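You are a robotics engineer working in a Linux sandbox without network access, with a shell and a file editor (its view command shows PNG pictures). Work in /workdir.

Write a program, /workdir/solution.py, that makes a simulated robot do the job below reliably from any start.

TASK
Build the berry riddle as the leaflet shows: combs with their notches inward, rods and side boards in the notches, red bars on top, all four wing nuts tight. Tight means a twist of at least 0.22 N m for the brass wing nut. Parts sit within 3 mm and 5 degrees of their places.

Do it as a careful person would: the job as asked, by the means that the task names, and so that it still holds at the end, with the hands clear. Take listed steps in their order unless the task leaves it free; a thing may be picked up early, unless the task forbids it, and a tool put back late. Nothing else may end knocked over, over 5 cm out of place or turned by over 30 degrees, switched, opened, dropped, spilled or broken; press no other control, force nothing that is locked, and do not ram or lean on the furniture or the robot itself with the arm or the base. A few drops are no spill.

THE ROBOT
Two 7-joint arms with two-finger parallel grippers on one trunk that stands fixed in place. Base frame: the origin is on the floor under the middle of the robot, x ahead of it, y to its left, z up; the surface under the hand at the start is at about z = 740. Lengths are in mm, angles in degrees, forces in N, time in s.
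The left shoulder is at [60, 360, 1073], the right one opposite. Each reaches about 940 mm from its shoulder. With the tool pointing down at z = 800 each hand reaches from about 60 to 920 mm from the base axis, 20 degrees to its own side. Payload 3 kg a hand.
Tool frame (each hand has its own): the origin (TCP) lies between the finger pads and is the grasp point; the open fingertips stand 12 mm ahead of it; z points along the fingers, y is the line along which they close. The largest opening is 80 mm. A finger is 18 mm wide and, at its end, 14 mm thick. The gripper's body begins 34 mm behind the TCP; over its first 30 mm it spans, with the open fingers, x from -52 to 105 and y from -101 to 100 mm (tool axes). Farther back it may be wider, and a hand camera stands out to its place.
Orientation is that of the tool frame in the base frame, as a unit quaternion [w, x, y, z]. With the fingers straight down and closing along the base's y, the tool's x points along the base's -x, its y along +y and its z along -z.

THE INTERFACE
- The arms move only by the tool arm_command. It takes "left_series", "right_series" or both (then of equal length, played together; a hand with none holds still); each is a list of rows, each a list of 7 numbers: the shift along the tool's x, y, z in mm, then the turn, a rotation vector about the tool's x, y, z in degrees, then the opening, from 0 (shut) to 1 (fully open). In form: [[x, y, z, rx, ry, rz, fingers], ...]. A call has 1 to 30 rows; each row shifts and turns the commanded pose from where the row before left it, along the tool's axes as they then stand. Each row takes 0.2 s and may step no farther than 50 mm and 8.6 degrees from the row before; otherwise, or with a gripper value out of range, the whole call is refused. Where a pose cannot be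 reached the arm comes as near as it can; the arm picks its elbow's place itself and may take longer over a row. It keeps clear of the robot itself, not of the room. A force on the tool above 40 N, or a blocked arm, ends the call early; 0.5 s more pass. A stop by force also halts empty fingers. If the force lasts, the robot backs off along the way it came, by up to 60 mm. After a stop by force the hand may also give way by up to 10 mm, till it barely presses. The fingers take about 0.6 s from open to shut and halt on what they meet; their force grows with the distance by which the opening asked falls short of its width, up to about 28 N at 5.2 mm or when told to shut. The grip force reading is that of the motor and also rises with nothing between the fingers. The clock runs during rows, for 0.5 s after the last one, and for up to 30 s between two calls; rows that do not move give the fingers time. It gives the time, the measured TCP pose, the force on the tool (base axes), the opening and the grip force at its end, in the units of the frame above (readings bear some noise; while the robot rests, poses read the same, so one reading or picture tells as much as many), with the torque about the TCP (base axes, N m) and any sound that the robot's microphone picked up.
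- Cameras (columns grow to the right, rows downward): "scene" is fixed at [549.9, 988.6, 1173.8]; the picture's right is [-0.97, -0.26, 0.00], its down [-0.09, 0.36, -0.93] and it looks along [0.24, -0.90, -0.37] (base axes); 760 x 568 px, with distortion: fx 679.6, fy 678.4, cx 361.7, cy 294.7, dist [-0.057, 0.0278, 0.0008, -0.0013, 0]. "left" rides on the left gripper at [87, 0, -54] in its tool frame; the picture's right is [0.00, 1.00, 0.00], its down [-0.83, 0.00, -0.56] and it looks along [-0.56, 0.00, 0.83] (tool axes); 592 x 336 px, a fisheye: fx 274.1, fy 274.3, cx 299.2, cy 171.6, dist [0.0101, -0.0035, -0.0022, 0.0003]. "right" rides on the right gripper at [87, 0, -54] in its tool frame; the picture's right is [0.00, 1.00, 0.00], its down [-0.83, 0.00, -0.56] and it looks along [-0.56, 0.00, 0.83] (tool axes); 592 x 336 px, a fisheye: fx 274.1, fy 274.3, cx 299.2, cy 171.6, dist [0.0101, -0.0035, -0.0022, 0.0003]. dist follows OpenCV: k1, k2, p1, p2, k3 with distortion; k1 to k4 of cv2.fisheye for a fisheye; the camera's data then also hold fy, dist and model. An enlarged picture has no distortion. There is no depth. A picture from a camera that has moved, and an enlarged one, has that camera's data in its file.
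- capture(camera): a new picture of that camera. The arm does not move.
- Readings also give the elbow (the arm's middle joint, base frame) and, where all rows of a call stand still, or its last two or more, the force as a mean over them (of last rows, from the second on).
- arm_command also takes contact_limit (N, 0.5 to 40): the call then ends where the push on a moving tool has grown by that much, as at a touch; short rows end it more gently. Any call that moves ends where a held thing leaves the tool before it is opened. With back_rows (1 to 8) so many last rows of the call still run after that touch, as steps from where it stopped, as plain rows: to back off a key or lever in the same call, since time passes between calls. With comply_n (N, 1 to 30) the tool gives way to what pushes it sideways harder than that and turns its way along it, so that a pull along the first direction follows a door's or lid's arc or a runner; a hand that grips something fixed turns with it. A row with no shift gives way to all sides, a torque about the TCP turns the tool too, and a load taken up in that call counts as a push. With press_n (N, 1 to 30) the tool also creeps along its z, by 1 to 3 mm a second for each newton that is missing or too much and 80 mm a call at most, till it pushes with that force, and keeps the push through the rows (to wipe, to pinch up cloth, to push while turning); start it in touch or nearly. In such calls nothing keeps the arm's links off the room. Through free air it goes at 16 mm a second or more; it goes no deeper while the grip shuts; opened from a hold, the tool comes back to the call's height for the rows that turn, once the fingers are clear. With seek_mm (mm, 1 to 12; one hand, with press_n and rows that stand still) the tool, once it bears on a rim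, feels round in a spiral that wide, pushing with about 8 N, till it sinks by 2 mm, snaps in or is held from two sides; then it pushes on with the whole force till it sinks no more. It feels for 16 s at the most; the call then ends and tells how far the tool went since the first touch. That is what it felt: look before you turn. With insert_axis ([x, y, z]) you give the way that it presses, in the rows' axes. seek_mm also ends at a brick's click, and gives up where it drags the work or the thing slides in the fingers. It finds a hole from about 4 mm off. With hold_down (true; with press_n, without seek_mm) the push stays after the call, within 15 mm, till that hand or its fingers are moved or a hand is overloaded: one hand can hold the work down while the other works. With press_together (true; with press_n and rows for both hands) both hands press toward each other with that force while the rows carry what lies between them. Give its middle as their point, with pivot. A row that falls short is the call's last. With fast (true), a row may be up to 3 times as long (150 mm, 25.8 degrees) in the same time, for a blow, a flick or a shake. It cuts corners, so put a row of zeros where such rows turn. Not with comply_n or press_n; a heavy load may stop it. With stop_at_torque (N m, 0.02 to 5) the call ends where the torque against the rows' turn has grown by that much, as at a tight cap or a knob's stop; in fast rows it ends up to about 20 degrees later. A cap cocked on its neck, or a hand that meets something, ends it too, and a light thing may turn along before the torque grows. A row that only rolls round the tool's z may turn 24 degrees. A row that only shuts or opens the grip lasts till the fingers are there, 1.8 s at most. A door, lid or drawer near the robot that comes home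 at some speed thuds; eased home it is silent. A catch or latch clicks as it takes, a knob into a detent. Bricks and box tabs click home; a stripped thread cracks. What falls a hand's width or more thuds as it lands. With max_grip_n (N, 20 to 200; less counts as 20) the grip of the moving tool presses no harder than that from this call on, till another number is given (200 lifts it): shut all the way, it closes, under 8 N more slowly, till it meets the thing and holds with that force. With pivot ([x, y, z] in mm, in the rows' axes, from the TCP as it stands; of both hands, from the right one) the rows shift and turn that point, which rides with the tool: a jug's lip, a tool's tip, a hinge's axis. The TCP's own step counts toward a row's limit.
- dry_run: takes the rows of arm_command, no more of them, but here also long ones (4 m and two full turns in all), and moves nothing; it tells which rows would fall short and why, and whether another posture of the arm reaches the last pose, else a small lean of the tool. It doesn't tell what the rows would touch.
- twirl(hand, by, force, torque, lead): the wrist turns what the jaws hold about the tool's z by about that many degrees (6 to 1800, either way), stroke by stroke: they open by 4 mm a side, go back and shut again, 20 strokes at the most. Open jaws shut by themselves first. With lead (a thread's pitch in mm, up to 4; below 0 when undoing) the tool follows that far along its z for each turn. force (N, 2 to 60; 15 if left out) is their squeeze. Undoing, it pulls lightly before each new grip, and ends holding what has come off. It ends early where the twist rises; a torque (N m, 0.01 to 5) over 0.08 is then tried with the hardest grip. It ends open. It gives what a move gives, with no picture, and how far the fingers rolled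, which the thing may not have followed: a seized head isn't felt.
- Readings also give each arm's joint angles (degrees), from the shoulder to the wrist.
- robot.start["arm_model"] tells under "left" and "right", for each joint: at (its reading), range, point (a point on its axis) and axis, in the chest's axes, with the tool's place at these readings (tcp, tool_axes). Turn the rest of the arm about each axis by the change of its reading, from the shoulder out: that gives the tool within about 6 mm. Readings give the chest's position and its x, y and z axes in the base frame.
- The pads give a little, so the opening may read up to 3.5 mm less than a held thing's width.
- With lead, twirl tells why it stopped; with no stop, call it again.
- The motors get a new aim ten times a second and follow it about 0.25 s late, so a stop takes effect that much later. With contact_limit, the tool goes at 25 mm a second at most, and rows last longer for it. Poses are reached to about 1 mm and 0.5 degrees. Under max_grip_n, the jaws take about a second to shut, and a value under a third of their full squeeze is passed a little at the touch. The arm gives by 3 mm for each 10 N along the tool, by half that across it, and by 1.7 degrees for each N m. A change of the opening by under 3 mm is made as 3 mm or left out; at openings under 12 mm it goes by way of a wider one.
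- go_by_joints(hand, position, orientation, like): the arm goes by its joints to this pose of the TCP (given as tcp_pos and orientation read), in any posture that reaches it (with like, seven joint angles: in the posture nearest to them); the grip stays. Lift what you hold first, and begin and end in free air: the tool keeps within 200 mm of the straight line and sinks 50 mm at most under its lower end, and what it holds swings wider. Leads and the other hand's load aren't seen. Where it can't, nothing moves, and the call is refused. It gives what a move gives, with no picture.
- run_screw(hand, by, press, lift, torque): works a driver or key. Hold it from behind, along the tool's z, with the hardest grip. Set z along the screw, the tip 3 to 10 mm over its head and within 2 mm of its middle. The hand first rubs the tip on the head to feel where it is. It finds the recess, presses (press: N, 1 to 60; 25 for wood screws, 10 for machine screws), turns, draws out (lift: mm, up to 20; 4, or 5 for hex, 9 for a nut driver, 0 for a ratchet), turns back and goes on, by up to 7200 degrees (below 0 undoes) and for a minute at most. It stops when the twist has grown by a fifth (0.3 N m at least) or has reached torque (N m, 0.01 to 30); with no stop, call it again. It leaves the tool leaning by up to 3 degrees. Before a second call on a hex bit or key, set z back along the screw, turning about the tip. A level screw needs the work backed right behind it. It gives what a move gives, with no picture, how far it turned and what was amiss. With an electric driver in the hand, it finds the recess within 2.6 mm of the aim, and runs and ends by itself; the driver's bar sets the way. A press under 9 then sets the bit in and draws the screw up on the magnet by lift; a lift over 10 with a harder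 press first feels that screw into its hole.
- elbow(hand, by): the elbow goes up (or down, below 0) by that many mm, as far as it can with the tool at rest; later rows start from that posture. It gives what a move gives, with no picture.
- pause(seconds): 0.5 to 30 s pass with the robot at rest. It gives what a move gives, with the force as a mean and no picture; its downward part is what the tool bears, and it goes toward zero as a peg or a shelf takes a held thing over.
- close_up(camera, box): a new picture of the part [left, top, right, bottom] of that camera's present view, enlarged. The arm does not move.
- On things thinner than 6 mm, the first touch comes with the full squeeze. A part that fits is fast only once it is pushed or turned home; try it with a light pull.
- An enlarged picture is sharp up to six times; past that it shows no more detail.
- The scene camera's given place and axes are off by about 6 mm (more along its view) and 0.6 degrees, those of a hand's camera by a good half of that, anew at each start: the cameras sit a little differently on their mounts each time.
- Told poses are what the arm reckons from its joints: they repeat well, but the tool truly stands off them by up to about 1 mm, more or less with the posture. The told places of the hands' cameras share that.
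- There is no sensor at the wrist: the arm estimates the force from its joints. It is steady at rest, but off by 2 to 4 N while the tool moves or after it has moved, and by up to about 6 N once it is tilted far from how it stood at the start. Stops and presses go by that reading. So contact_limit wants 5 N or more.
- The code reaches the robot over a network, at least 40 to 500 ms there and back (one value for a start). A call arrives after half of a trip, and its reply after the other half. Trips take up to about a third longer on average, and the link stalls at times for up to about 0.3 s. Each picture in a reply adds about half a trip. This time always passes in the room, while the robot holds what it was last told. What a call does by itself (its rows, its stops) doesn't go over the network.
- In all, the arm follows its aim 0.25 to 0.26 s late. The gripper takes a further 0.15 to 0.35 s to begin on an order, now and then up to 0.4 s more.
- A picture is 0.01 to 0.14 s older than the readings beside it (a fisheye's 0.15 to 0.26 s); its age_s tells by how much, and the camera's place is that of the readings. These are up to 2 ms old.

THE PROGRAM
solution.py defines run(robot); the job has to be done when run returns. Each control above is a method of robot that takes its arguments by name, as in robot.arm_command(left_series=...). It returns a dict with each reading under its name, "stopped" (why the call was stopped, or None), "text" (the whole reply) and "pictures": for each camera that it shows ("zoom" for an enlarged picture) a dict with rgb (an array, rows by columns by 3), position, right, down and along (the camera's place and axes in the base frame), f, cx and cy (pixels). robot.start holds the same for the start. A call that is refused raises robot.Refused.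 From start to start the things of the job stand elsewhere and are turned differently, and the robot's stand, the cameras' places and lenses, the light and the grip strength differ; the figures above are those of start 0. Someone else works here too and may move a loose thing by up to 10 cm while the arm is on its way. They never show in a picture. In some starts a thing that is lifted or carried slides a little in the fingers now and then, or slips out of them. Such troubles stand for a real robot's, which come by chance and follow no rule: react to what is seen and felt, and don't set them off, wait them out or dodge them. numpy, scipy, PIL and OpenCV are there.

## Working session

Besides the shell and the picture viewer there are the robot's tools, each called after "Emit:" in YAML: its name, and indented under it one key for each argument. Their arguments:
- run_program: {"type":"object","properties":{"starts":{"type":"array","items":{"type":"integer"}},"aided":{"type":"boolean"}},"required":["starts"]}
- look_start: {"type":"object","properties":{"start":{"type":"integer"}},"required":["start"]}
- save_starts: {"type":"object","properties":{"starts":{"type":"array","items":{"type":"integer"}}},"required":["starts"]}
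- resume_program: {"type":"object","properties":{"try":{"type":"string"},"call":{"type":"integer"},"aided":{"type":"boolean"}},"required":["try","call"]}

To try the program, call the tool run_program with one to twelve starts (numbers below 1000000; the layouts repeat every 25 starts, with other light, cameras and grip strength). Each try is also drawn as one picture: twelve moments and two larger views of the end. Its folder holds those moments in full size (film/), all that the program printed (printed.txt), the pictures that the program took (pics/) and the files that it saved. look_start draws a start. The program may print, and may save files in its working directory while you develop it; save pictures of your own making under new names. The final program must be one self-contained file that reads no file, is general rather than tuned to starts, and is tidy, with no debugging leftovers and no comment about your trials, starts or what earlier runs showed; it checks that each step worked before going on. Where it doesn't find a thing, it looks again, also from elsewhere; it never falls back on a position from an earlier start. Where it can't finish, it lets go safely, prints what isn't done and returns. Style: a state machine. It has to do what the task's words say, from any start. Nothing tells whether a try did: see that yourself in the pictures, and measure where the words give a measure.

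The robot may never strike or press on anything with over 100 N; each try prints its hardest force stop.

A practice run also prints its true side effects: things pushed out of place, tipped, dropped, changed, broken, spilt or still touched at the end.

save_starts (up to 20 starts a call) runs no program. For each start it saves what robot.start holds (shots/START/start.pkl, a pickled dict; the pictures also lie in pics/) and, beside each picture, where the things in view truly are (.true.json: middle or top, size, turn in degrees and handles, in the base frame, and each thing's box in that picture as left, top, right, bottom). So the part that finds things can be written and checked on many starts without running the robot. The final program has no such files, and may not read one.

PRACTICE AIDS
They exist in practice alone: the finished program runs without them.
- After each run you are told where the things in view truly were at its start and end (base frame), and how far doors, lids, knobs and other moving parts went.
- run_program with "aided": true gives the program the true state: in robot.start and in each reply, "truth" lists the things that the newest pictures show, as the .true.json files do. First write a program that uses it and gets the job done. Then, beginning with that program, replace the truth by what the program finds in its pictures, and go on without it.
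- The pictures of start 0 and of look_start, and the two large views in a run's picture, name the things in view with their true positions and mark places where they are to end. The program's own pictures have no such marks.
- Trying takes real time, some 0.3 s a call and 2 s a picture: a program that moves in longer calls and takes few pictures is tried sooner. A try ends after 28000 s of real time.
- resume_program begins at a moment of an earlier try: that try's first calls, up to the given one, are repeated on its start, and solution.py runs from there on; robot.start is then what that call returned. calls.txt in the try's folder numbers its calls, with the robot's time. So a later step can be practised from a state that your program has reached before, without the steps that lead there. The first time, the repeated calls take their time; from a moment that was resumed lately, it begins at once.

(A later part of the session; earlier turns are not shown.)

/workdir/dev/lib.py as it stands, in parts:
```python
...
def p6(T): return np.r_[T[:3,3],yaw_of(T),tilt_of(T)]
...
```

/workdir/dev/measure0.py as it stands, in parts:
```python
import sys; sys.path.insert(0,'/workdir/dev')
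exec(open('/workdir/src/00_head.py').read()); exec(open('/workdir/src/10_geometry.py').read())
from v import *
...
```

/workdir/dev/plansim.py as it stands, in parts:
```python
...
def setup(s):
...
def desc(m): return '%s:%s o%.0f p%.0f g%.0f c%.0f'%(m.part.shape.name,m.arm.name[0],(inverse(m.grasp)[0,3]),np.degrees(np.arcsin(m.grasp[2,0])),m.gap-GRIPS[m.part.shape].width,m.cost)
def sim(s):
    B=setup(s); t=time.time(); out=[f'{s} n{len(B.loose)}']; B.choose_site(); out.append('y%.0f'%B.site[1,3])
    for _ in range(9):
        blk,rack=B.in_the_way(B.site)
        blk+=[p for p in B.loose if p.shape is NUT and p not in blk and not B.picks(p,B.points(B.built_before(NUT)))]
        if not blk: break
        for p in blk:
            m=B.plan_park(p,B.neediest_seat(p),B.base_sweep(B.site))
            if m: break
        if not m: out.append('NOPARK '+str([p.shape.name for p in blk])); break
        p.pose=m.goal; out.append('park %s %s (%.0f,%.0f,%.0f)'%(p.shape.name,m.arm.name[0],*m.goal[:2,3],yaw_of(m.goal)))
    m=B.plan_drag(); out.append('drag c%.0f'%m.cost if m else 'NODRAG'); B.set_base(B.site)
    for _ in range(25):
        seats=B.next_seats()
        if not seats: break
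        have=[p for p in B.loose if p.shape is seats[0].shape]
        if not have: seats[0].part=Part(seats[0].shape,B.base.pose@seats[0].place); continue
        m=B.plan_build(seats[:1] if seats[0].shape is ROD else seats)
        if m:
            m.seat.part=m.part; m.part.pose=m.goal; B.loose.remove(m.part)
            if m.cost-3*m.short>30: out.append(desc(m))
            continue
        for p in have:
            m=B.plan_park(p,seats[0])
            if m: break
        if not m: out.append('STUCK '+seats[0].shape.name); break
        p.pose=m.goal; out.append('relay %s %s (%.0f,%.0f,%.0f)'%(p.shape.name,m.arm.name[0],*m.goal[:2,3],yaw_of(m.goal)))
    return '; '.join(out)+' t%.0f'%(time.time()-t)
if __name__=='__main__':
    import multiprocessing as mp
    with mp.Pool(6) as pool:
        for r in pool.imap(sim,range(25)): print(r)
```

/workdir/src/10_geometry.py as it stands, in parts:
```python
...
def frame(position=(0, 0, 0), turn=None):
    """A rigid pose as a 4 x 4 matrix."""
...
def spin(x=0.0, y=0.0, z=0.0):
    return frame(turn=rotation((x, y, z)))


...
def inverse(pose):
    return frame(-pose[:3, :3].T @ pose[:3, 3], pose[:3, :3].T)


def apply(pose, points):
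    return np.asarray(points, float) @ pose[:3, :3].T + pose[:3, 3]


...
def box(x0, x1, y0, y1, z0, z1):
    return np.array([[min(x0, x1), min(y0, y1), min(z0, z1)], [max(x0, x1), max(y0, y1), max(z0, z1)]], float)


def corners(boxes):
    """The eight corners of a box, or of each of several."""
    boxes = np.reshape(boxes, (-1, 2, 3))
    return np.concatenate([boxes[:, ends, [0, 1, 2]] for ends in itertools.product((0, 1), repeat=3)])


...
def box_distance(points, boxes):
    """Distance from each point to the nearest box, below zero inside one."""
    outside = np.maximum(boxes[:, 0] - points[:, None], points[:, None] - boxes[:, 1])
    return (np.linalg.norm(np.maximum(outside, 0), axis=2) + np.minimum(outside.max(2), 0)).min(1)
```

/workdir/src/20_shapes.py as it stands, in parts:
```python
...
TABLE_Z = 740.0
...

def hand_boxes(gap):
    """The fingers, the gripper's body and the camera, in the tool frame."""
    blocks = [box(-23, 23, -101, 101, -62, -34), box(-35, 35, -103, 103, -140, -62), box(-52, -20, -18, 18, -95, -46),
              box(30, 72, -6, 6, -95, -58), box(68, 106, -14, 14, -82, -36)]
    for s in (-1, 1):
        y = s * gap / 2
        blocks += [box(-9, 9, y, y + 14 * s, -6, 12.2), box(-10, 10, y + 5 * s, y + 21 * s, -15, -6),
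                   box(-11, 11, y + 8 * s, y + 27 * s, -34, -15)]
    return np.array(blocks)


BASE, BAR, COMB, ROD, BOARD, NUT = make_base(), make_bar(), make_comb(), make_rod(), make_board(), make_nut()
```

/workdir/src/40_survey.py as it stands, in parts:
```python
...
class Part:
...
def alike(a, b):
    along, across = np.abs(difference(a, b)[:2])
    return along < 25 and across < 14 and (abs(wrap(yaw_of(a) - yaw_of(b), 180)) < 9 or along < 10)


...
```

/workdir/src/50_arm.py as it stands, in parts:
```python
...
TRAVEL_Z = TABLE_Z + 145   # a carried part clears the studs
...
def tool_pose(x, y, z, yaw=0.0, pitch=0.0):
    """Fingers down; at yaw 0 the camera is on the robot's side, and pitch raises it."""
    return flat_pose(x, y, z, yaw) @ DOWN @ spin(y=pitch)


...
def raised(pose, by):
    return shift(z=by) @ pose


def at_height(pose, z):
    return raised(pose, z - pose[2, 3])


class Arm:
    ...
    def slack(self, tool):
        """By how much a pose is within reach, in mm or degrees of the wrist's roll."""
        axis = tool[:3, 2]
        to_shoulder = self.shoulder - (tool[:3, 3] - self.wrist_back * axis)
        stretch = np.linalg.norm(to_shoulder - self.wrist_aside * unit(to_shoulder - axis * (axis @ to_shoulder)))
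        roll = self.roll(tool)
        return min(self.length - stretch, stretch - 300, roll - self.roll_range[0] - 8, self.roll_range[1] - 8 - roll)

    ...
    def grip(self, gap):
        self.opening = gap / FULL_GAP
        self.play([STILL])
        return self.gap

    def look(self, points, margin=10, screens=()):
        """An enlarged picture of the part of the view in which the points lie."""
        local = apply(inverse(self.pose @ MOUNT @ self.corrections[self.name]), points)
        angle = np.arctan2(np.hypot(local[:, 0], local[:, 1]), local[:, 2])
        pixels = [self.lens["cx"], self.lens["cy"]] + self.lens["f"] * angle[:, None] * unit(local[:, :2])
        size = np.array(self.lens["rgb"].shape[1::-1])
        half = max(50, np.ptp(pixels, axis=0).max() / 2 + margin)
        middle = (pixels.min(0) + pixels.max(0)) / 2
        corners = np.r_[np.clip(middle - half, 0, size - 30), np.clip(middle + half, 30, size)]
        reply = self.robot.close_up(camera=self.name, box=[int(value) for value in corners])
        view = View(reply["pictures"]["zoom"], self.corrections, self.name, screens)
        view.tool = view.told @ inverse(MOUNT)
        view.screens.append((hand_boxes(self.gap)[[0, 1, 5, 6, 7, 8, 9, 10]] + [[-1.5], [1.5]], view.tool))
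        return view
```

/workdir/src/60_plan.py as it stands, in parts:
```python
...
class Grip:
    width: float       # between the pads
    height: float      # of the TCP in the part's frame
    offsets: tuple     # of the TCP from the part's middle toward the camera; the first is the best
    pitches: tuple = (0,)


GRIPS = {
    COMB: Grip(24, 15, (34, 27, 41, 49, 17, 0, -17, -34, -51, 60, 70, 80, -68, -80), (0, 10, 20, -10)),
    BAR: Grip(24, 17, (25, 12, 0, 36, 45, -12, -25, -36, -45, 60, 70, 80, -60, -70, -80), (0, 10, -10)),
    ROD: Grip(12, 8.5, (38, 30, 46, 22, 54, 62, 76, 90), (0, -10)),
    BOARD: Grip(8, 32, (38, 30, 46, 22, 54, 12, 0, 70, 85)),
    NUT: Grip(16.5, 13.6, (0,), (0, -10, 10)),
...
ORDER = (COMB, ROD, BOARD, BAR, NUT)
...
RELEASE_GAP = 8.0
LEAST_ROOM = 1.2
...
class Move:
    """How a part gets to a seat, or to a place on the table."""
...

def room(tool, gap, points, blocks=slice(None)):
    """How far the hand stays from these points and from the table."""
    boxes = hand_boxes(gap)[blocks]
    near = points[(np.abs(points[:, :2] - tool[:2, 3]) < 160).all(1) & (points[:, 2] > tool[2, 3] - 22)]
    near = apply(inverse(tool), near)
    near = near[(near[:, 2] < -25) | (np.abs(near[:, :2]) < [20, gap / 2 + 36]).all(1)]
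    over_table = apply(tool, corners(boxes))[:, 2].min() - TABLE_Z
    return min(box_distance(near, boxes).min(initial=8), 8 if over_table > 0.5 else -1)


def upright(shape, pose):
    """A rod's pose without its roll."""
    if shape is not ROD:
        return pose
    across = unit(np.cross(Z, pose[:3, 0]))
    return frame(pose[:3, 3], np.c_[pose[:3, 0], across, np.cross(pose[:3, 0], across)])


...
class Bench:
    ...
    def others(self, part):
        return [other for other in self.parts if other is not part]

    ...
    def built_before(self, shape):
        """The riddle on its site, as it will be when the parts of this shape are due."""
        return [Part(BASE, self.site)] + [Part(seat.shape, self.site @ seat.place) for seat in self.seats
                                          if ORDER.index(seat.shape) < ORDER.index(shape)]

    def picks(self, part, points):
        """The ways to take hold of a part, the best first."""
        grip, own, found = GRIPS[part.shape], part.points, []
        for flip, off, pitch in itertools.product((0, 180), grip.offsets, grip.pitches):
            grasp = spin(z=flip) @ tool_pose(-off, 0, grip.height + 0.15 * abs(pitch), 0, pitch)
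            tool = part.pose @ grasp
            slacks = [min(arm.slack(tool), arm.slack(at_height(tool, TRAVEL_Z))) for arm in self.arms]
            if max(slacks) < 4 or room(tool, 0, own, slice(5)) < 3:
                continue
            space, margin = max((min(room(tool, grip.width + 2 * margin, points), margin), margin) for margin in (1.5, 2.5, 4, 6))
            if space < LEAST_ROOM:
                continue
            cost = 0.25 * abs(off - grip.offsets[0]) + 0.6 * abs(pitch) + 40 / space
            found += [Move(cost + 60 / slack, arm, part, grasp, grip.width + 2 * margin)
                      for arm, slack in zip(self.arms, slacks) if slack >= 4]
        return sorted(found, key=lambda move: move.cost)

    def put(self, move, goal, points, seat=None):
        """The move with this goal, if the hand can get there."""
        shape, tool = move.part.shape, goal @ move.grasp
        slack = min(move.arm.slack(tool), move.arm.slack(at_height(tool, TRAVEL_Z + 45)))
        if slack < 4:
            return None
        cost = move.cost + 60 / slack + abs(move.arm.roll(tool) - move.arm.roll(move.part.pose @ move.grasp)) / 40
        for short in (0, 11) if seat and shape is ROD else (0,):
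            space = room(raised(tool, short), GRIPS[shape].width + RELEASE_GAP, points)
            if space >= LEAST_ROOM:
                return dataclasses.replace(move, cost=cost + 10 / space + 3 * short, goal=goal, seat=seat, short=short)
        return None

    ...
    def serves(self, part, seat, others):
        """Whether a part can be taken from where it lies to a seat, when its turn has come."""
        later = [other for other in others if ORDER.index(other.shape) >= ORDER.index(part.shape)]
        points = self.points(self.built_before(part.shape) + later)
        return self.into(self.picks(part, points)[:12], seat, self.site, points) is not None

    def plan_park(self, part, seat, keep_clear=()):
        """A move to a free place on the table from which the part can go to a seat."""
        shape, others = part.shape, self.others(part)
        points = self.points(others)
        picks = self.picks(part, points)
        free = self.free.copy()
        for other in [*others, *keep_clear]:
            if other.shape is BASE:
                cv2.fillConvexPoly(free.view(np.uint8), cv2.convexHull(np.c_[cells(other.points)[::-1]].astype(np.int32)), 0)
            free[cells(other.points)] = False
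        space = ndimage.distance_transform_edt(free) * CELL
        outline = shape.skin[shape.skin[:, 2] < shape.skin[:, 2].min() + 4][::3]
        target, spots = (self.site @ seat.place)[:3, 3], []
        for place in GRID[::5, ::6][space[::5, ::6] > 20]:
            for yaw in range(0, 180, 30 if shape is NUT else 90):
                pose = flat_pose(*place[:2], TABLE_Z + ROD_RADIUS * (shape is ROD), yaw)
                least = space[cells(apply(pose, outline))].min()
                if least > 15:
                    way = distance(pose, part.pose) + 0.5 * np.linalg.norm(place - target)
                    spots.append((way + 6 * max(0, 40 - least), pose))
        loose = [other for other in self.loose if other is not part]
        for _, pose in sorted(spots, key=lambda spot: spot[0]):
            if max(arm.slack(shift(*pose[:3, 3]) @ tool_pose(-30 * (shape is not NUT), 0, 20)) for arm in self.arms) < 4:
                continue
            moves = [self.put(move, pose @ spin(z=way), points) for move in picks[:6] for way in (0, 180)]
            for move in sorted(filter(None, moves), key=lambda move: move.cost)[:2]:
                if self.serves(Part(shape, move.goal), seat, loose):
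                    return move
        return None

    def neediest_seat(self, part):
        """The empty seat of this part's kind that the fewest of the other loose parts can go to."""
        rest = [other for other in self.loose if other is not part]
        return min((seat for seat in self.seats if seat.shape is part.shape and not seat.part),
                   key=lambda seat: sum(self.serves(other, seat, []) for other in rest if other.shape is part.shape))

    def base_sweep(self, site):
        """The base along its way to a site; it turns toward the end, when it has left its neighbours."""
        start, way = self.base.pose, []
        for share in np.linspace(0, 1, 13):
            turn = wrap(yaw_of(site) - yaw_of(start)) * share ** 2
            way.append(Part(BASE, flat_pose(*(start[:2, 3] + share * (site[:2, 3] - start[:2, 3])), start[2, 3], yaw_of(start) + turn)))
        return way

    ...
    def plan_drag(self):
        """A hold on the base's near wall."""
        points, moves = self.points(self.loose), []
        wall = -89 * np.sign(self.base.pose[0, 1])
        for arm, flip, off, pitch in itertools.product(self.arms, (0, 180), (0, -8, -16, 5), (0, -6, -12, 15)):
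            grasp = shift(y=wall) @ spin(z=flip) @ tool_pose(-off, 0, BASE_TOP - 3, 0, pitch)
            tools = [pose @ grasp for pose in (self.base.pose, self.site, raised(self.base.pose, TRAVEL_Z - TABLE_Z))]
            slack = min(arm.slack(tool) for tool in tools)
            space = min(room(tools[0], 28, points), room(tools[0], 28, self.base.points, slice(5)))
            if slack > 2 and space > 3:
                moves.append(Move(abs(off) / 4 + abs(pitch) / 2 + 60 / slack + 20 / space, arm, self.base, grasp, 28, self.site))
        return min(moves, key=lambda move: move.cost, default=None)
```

View /tmp/a.png

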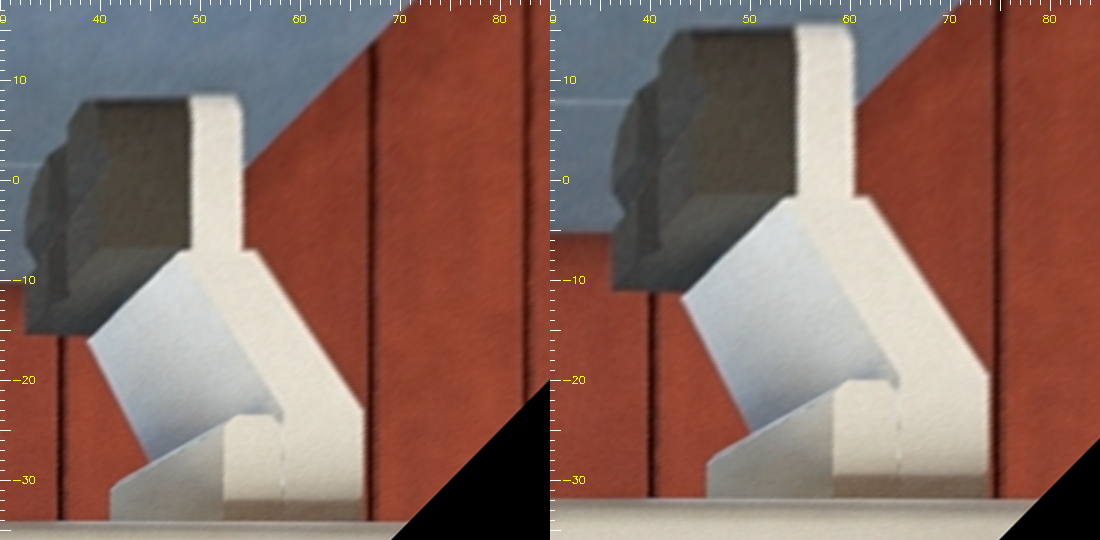

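```bash
cd /workdir; python3 - <<'E'
p='/workdir/src/10_geometry.py'; s=open(p).read()
old=s[s.index('    outside = np.maximum(boxes[:, 0] - points'):]
s=s.replace(old,'''    x, y, z = (np.maximum(boxes[:, 0, i, None] - points[:, i], points[:, i] - boxes[:, 1, i, None]) for i in range(3))
    outside = np.sqrt(np.maximum(x, 0) ** 2 + np.maximum(y, 0) ** 2 + np.maximum(z, 0) ** 2)
    return (outside + np.minimum(np.maximum(np.maximum(x, y), z), 0)).min(0)


''')
open(p,'w').write(s)
p='/workdir/src/20_shapes.py'; s=open(p).read()
old=s[s.index('def hand_boxes'):s.index('BASE, BAR, COMB')]
s=s.replace(old,'''def finger_boxes(gap):
    """In the tool's frame."""
    blocks = np.array([box(-9, 9, 0, 14.2, -7, 12.2), box(-9, 9, 6, 17.5, -11, -7), box(-9, 9, 8, 20.5, -15, -11),
                       box(-11, 11, 11, 27, -34, -15)]) + gap / 2 * Y
    return np.concatenate([blocks, blocks[:, ::-1] * -Y + blocks * (X + Z)])


# The gripper's body and the camera, in the tool's frame.
HAND = np.array([box(-23, 23, -101, 101, -62, -34), box(-35, 35, -103, 103, -140, -62), box(-52, -20, -18, 18, -95, -46),
                 box(30, 72, -6, 6, -95, -58), box(68, 106, -14, 14, -82, -36)])
''')
open(p,'w').write(s)
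p='/workdir/src/50_arm.py'; s=open(p).read()
s=s.replace("hand_boxes(self.gap)[[0, 1, 5, 6, 7, 8, 9, 10]] + [[-1.5], [1.5]]","np.concatenate([HAND[:2], finger_boxes(self.gap)]) + [[-1.5], [1.5]]")
open(p,'w').write(s)
p='/workdir/src/60_plan.py'; s=open(p).read()
old=s[s.index('def room('):s.index('def upright')]
s=s.replace(old,'''class Room:
    """How far the hand, at some pose, stays from a set of points and from the table."""

    def __init__(self, tool, points):
        points = apply(inverse(tool), points[points[:, 2] > tool[2, 3] - 22])
        x, y, z = np.abs(points.T)
        self.beside_fingers = points[(x < 18) & (y < 70)]
        self.body = box_distance(points[(points[:, 2] < -26) & (x < 115) & (y < 112)], HAND).min(initial=8)
        if min(apply(tool, corners(HAND))[:, 2].min() - 8, apply(tool, [[5, 0, 12.2], [-5, 0, 12.2]])[:, 2].min()) < TABLE_Z + 0.5:
            self.body = -1

    def at(self, gap):
        return min(self.body, box_distance(self.beside_fingers, finger_boxes(gap)).min(initial=8))


def around(points, pose, radius):
    return points[np.linalg.norm(points[:, :2] - pose[:2, 3], axis=1) < radius]


''')
old=s[s.index('        grip, own, found = GRIPS'):s.index('            found += [Move(cost')]
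s=s.replace(old,'''        grip, own, found = GRIPS[part.shape], part.points, []
        points = around(points, part.pose, 215)
        for flip, off, pitch, height in itertools.product((0, 180), grip.offsets, grip.pitches, grip.heights):
            grasp = spin(z=flip) @ tool_pose(-off, 0, height + 0.06 * abs(pitch), 0, pitch)
            tool = part.pose @ grasp
            slacks = [min(arm.slack(tool), arm.slack(at_height(tool, TRAVEL_Z))) for arm in self.arms]
            if max(slacks) < 4 or (pitch and Room(tool, own).body < 3):
                continue
            room = Room(tool, points)
            space, margin = max((min(room.at(grip.width + 2 * margin), margin), margin) for margin in (1.5, 2, 3, 4.5, 6))
            if space < LEAST_ROOM:
                continue
            cost = 0.25 * abs(off - grip.offsets[0]) + 0.6 * abs(pitch) + abs(height - grip.heights[0]) + 40 / space
''')
s=s.replace("space = room(raised(tool, short), GRIPS[shape].width + RELEASE_GAP, points)","space = Room(raised(tool, short), points).at(GRIPS[shape].width + RELEASE_GAP)")
s=s.replace("space = min(room(tools[0], 28, points), room(tools[0], 28, self.base.points, slice(5)))","space = min(Room(tools[0], points).at(28), Room(tools[0], self.base.points).body)")
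s=s.replace("    height: float      # of the TCP","    heights: tuple     # of the TCP")
old=s[s.index('    COMB: Grip('):s.index('}\nORDER')]
s=s.replace(old,'''    COMB: Grip(24, (15, 20.5), (34, 25.5, 42.5, 51, 17, 0, -17, -34, -42.5, -51, 59.5, 76, -76), (0, 12, -10)),
    BAR: Grip(24, (17, 20.5), (25, 12, 0, 36, 45, -12, -25, -36, -45, 60, 78, -60, -78), (0, 12, -10)),
    ROD: Grip(12, (8.5,), (38, 30, 46, 22, 54, 62, 76, 90), (0, -10)),
    BOARD: Grip(8, (32,), (38, 30, 46, 22, 54, 12, 0, 70, 85)),
    NUT: Grip(16.5, (13.6,), (0,), (0, -10, 12)),
''')
old=s[s.index("        for _, pose in sorted(spots"):s.index("    def neediest_seat")]
s=s.replace(old,'''        tried, effort = [], 0
        for _, pose in sorted(spots, key=lambda spot: spot[0]):
            if shape is not NUT and any(np.abs(pose - other).max() < 0.1 or alike(pose, other) for other in tried[-300:]):
                continue
            tried.append(pose)
            near = around(points, pose, 215)
            moves = [self.put(move, pose @ spin(z=way), near) for move in picks[:6] for way in (0, 180)]
            move = min(filter(None, moves), key=lambda move: move.cost, default=None)
            if move and self.serves(Part(shape, move.goal), seat, loose):
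                return move
            effort += (1 if shape is NUT else 10) * (move is not None)
            if effort > 600:
                break
        return None

''')
s=s.replace('''        later = [other for other in others if ORDER.index(other.shape) >= ORDER.index(part.shape)]
        points = self.points(self.built_before(part.shape) + later)
''','''        later = [other for other in others if ORDER.index(other.shape) >= ORDER.index(part.shape)]
        goal = raised(self.site @ seat.place, 20)
        if not any(min(arm.slack(tool_pose(*pose[:3, 3])) for pose in (part.pose, goal)) > -60 * (part.shape is not NUT)
                   for arm in self.arms):
            return False
        points = self.points(self.built_before(part.shape) + later)
''')
open(p,'w').write(s)
p='/workdir/dev/plansim.py'; s=open(p).read()
s=s[:s.index("if __name__")]+'''if __name__=='__main__':
    for s in (map(int,sys.argv[1:]) if sys.argv[1:] else range(25)): print(sim(s).replace('park ','').replace('board','bd'),flush=True)
'''
open(p,'w').write(s)
E
OMP_NUM_THREADS=1 timeout 500 ./py dev/plansim.py
```

```text
0 n15; y0; bd r (720,-328,180); bd l (600,296,-90); nut r (610,-196,60); drag c4 t2
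1 n15; y0; bd r (590,-292,-90); bd l (600,308,-90); NOPARK ['nut']; drag c4; STUCK nut t13
2 n15; y0; bd r (590,-292,-90); bd l (600,296,-90); NOPARK ['nut']; drag c6; STUCK nut t12
3 n15; y0; bd r (590,-292,-90); bd l (590,296,-90); NOPARK ['nut']; drag c15; STUCK nut t12
4 n15; y0; bd r (660,-280,-90); bd l (600,296,-90); NOPARK ['nut']; drag c5; relay bar r (840,-328,90); STUCK nut t13
5 n15; y0; bd r (680,-292,-90); bd l (600,296,-90); nut r (610,-208,60); drag c7 t3
6 n15; y0; bd r (740,-160,180); bd l (600,296,-90); nut r (640,-220,120); nut r (600,-196,60); drag c8; comb:r o-28 p12 g4 c40 t4
7 n15; y0; bd r (610,-304,-90); bd l (600,296,-90); NOPARK ['nut']; drag c5; STUCK nut t14
8 n15; y0; bd r (600,-292,-90); bd l (600,296,-90); NOPARK ['nut']; drag c4; comb:r o-34 p0 g4 c36; STUCK nut t11
9 n15; y0; bd r (590,-292,-90); bd l (600,296,-90); NOPARK ['nut']; drag c3; STUCK nut t13
10 n15; y0; bd l (600,296,-90); bd r (660,-292,-90); nut r (610,-208,60); drag c4 t3
11 n15; y0; bd l (600,296,-90); bd r (610,-340,-90); nut r (670,-220,60); nut r (590,-184,60); drag c4; nut:r o0 p0 g12 c41 t4
12 n15; y0; bd l (600,296,-90); bd r (680,-280,-90); nut r (600,-184,90); NOPARK ['nut']; drag c4; STUCK nut t15
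13 n15; y0; bd l (600,296,-90); bd r (630,-316,-90); nut r (680,-232,-60); nut r (590,-184,60); drag c8; nut:r o0 p0 g12 c41 t4
14 n15; y0; bd l (600,296,-90); bd l (620,440,-90); nut r (610,-196,60); drag c6 t3
15 n15; y0; nut r (610,-196,60); NOPARK ['bd', 'bd']; drag c7; STUCK bd t28
16 n15; y0; bd l (600,296,-90); bd r (700,-280,180); nut r (660,-184,90); drag c4; comb:r o-54 p12 g12 c30; relay nut r (620,-232,-120) t3
17 n15; y0; bd l (600,296,-90); bd r (770,-160,0); nut r (610,-208,60); drag c4; STUCK comb t4
18 n15; y0; bd l (600,296,-90); bd r (590,-292,-90); drag c6; relay nut r (730,-232,-120) t2
19 n15; y0; bd l (600,296,-90); bd r (680,-292,-90); nut r (610,-208,-120); drag c5; comb:r o-34 p0 g6 c36; bar:r o40 p12 g12 c44 t2
20 n15; y0; bd r (590,-292,-90); bd r (680,-292,-90); nut r (640,-280,30); drag c4; relay nut r (650,-232,-120) t3
21 n15; y0; bd l (600,296,-90); bd r (720,-340,180); nut r (610,-196,60); drag c8 t2
22 n15; y0; bd r (590,-280,-90); bd l (600,308,-90); NOPARK ['nut']; drag c4; STUCK nut t15
23 n15; y0; bd l (590,-292,-90); bd l (600,296,-90); NOPARK ['nut']; drag c4; STUCK nut t17
24 n15; y0; bd l (600,296,-90); bd r (670,-292,-90); nut r (610,-220,90); NOPARK ['nut']; drag c5; STUCK nut t14
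```

```bash
cd /workdir; python3 - <<'E'
p='/workdir/src/60_plan.py'; s=open(p).read()
s=s.replace("spots.append((way + 6 * max(0, 40 - least), pose))","spots.append((way + 5 * max(0, 40 - least) + 25 * max(0, 25 - least), pose))")
open(p,'w').write(s)
p='/workdir/dev/plansim.py'; s=open(p).read()
s=s.replace('''        for p in blk:
            m=B.plan_park(p,B.neediest_seat(p),B.base_sweep(B.site))
''','''        for p in sorted(blk,key=lambda p:p.shape is not NUT):
            m=B.plan_park(p,B.neediest_seat(p),B.base_sweep(B.site))
''')
open(p,'w').write(s)
E
cat > /tmp/u.py <<'E'
from plansim import *
B=setup(15); print(p6(B.base.pose))
for p in B.loose:
    if p.shape in(BOARD,NUT): print(p.shape.name,p6(p.pose),[desc(m) for m in B.picks(p,B.points(B.others(p)))[:3]])
for s in range(25):
    B=setup(s); a,b=sorted([p for p in B.loose if p.shape is BOARD],key=lambda p:p.pose[0,3])
    print(s,'%.0f %.0f'%(box_distance(apply(inverse(a.pose),b.points),BOARD.boxes).min(),box_distance(apply(inverse(B.base.pose),b.points),BASE.boxes).min()),len(B.picks(a,B.points(B.others(a)))),len(B.picks(b,B.points(B.others(b)))),end=' | ')
E
OMP_NUM_THREADS=1 ./py /tmp/u.py
```

```text
[811. -24. 740. -92.   0.]
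board [652.   1. 740. -89.   0.] []
board [680. -28. 740. -89.   0.] []
nut [ 620. -158.  740.   18.    0.] ['nut:r o0 p0 g12 c7', 'nut:l o0 p0 g12 c8', 'nut:r o2 p-10 g12 c13']
nut [ 667. -275.  740.    5.    0.] ['nut:r o0 p0 g12 c7', 'nut:r o0 p0 g12 c9', 'nut:r o2 p-10 g12 c13']
0 16 25 13 15 | 1 30 37 18 14 | 2 23 53 18 16 | 3 20 57 18 18 | 4 35 37 18 16 | 5 32 51 18 18 | 6 57 45 18 13 | 7 76 28 18 17 | 8 48 33 18 16 | 9 24 45 18 17 | 10 19 29 15 16 | 11 33 34 18 13 | 12 31 35 18 16 | 13 47 33 18 18 | 14 31 63 18 13 | 15 19 24 0 0 | 16 40 31 18 18 | 17 17 21 17 16 | 18 21 55 18 16 | 19 31 62 18 17 | 20 17 29 17 17 | 21 40 27 18 16 | 22 54 55 18 12 | 23 17 21 0 1 | 24 32 26 18 17 | 
```

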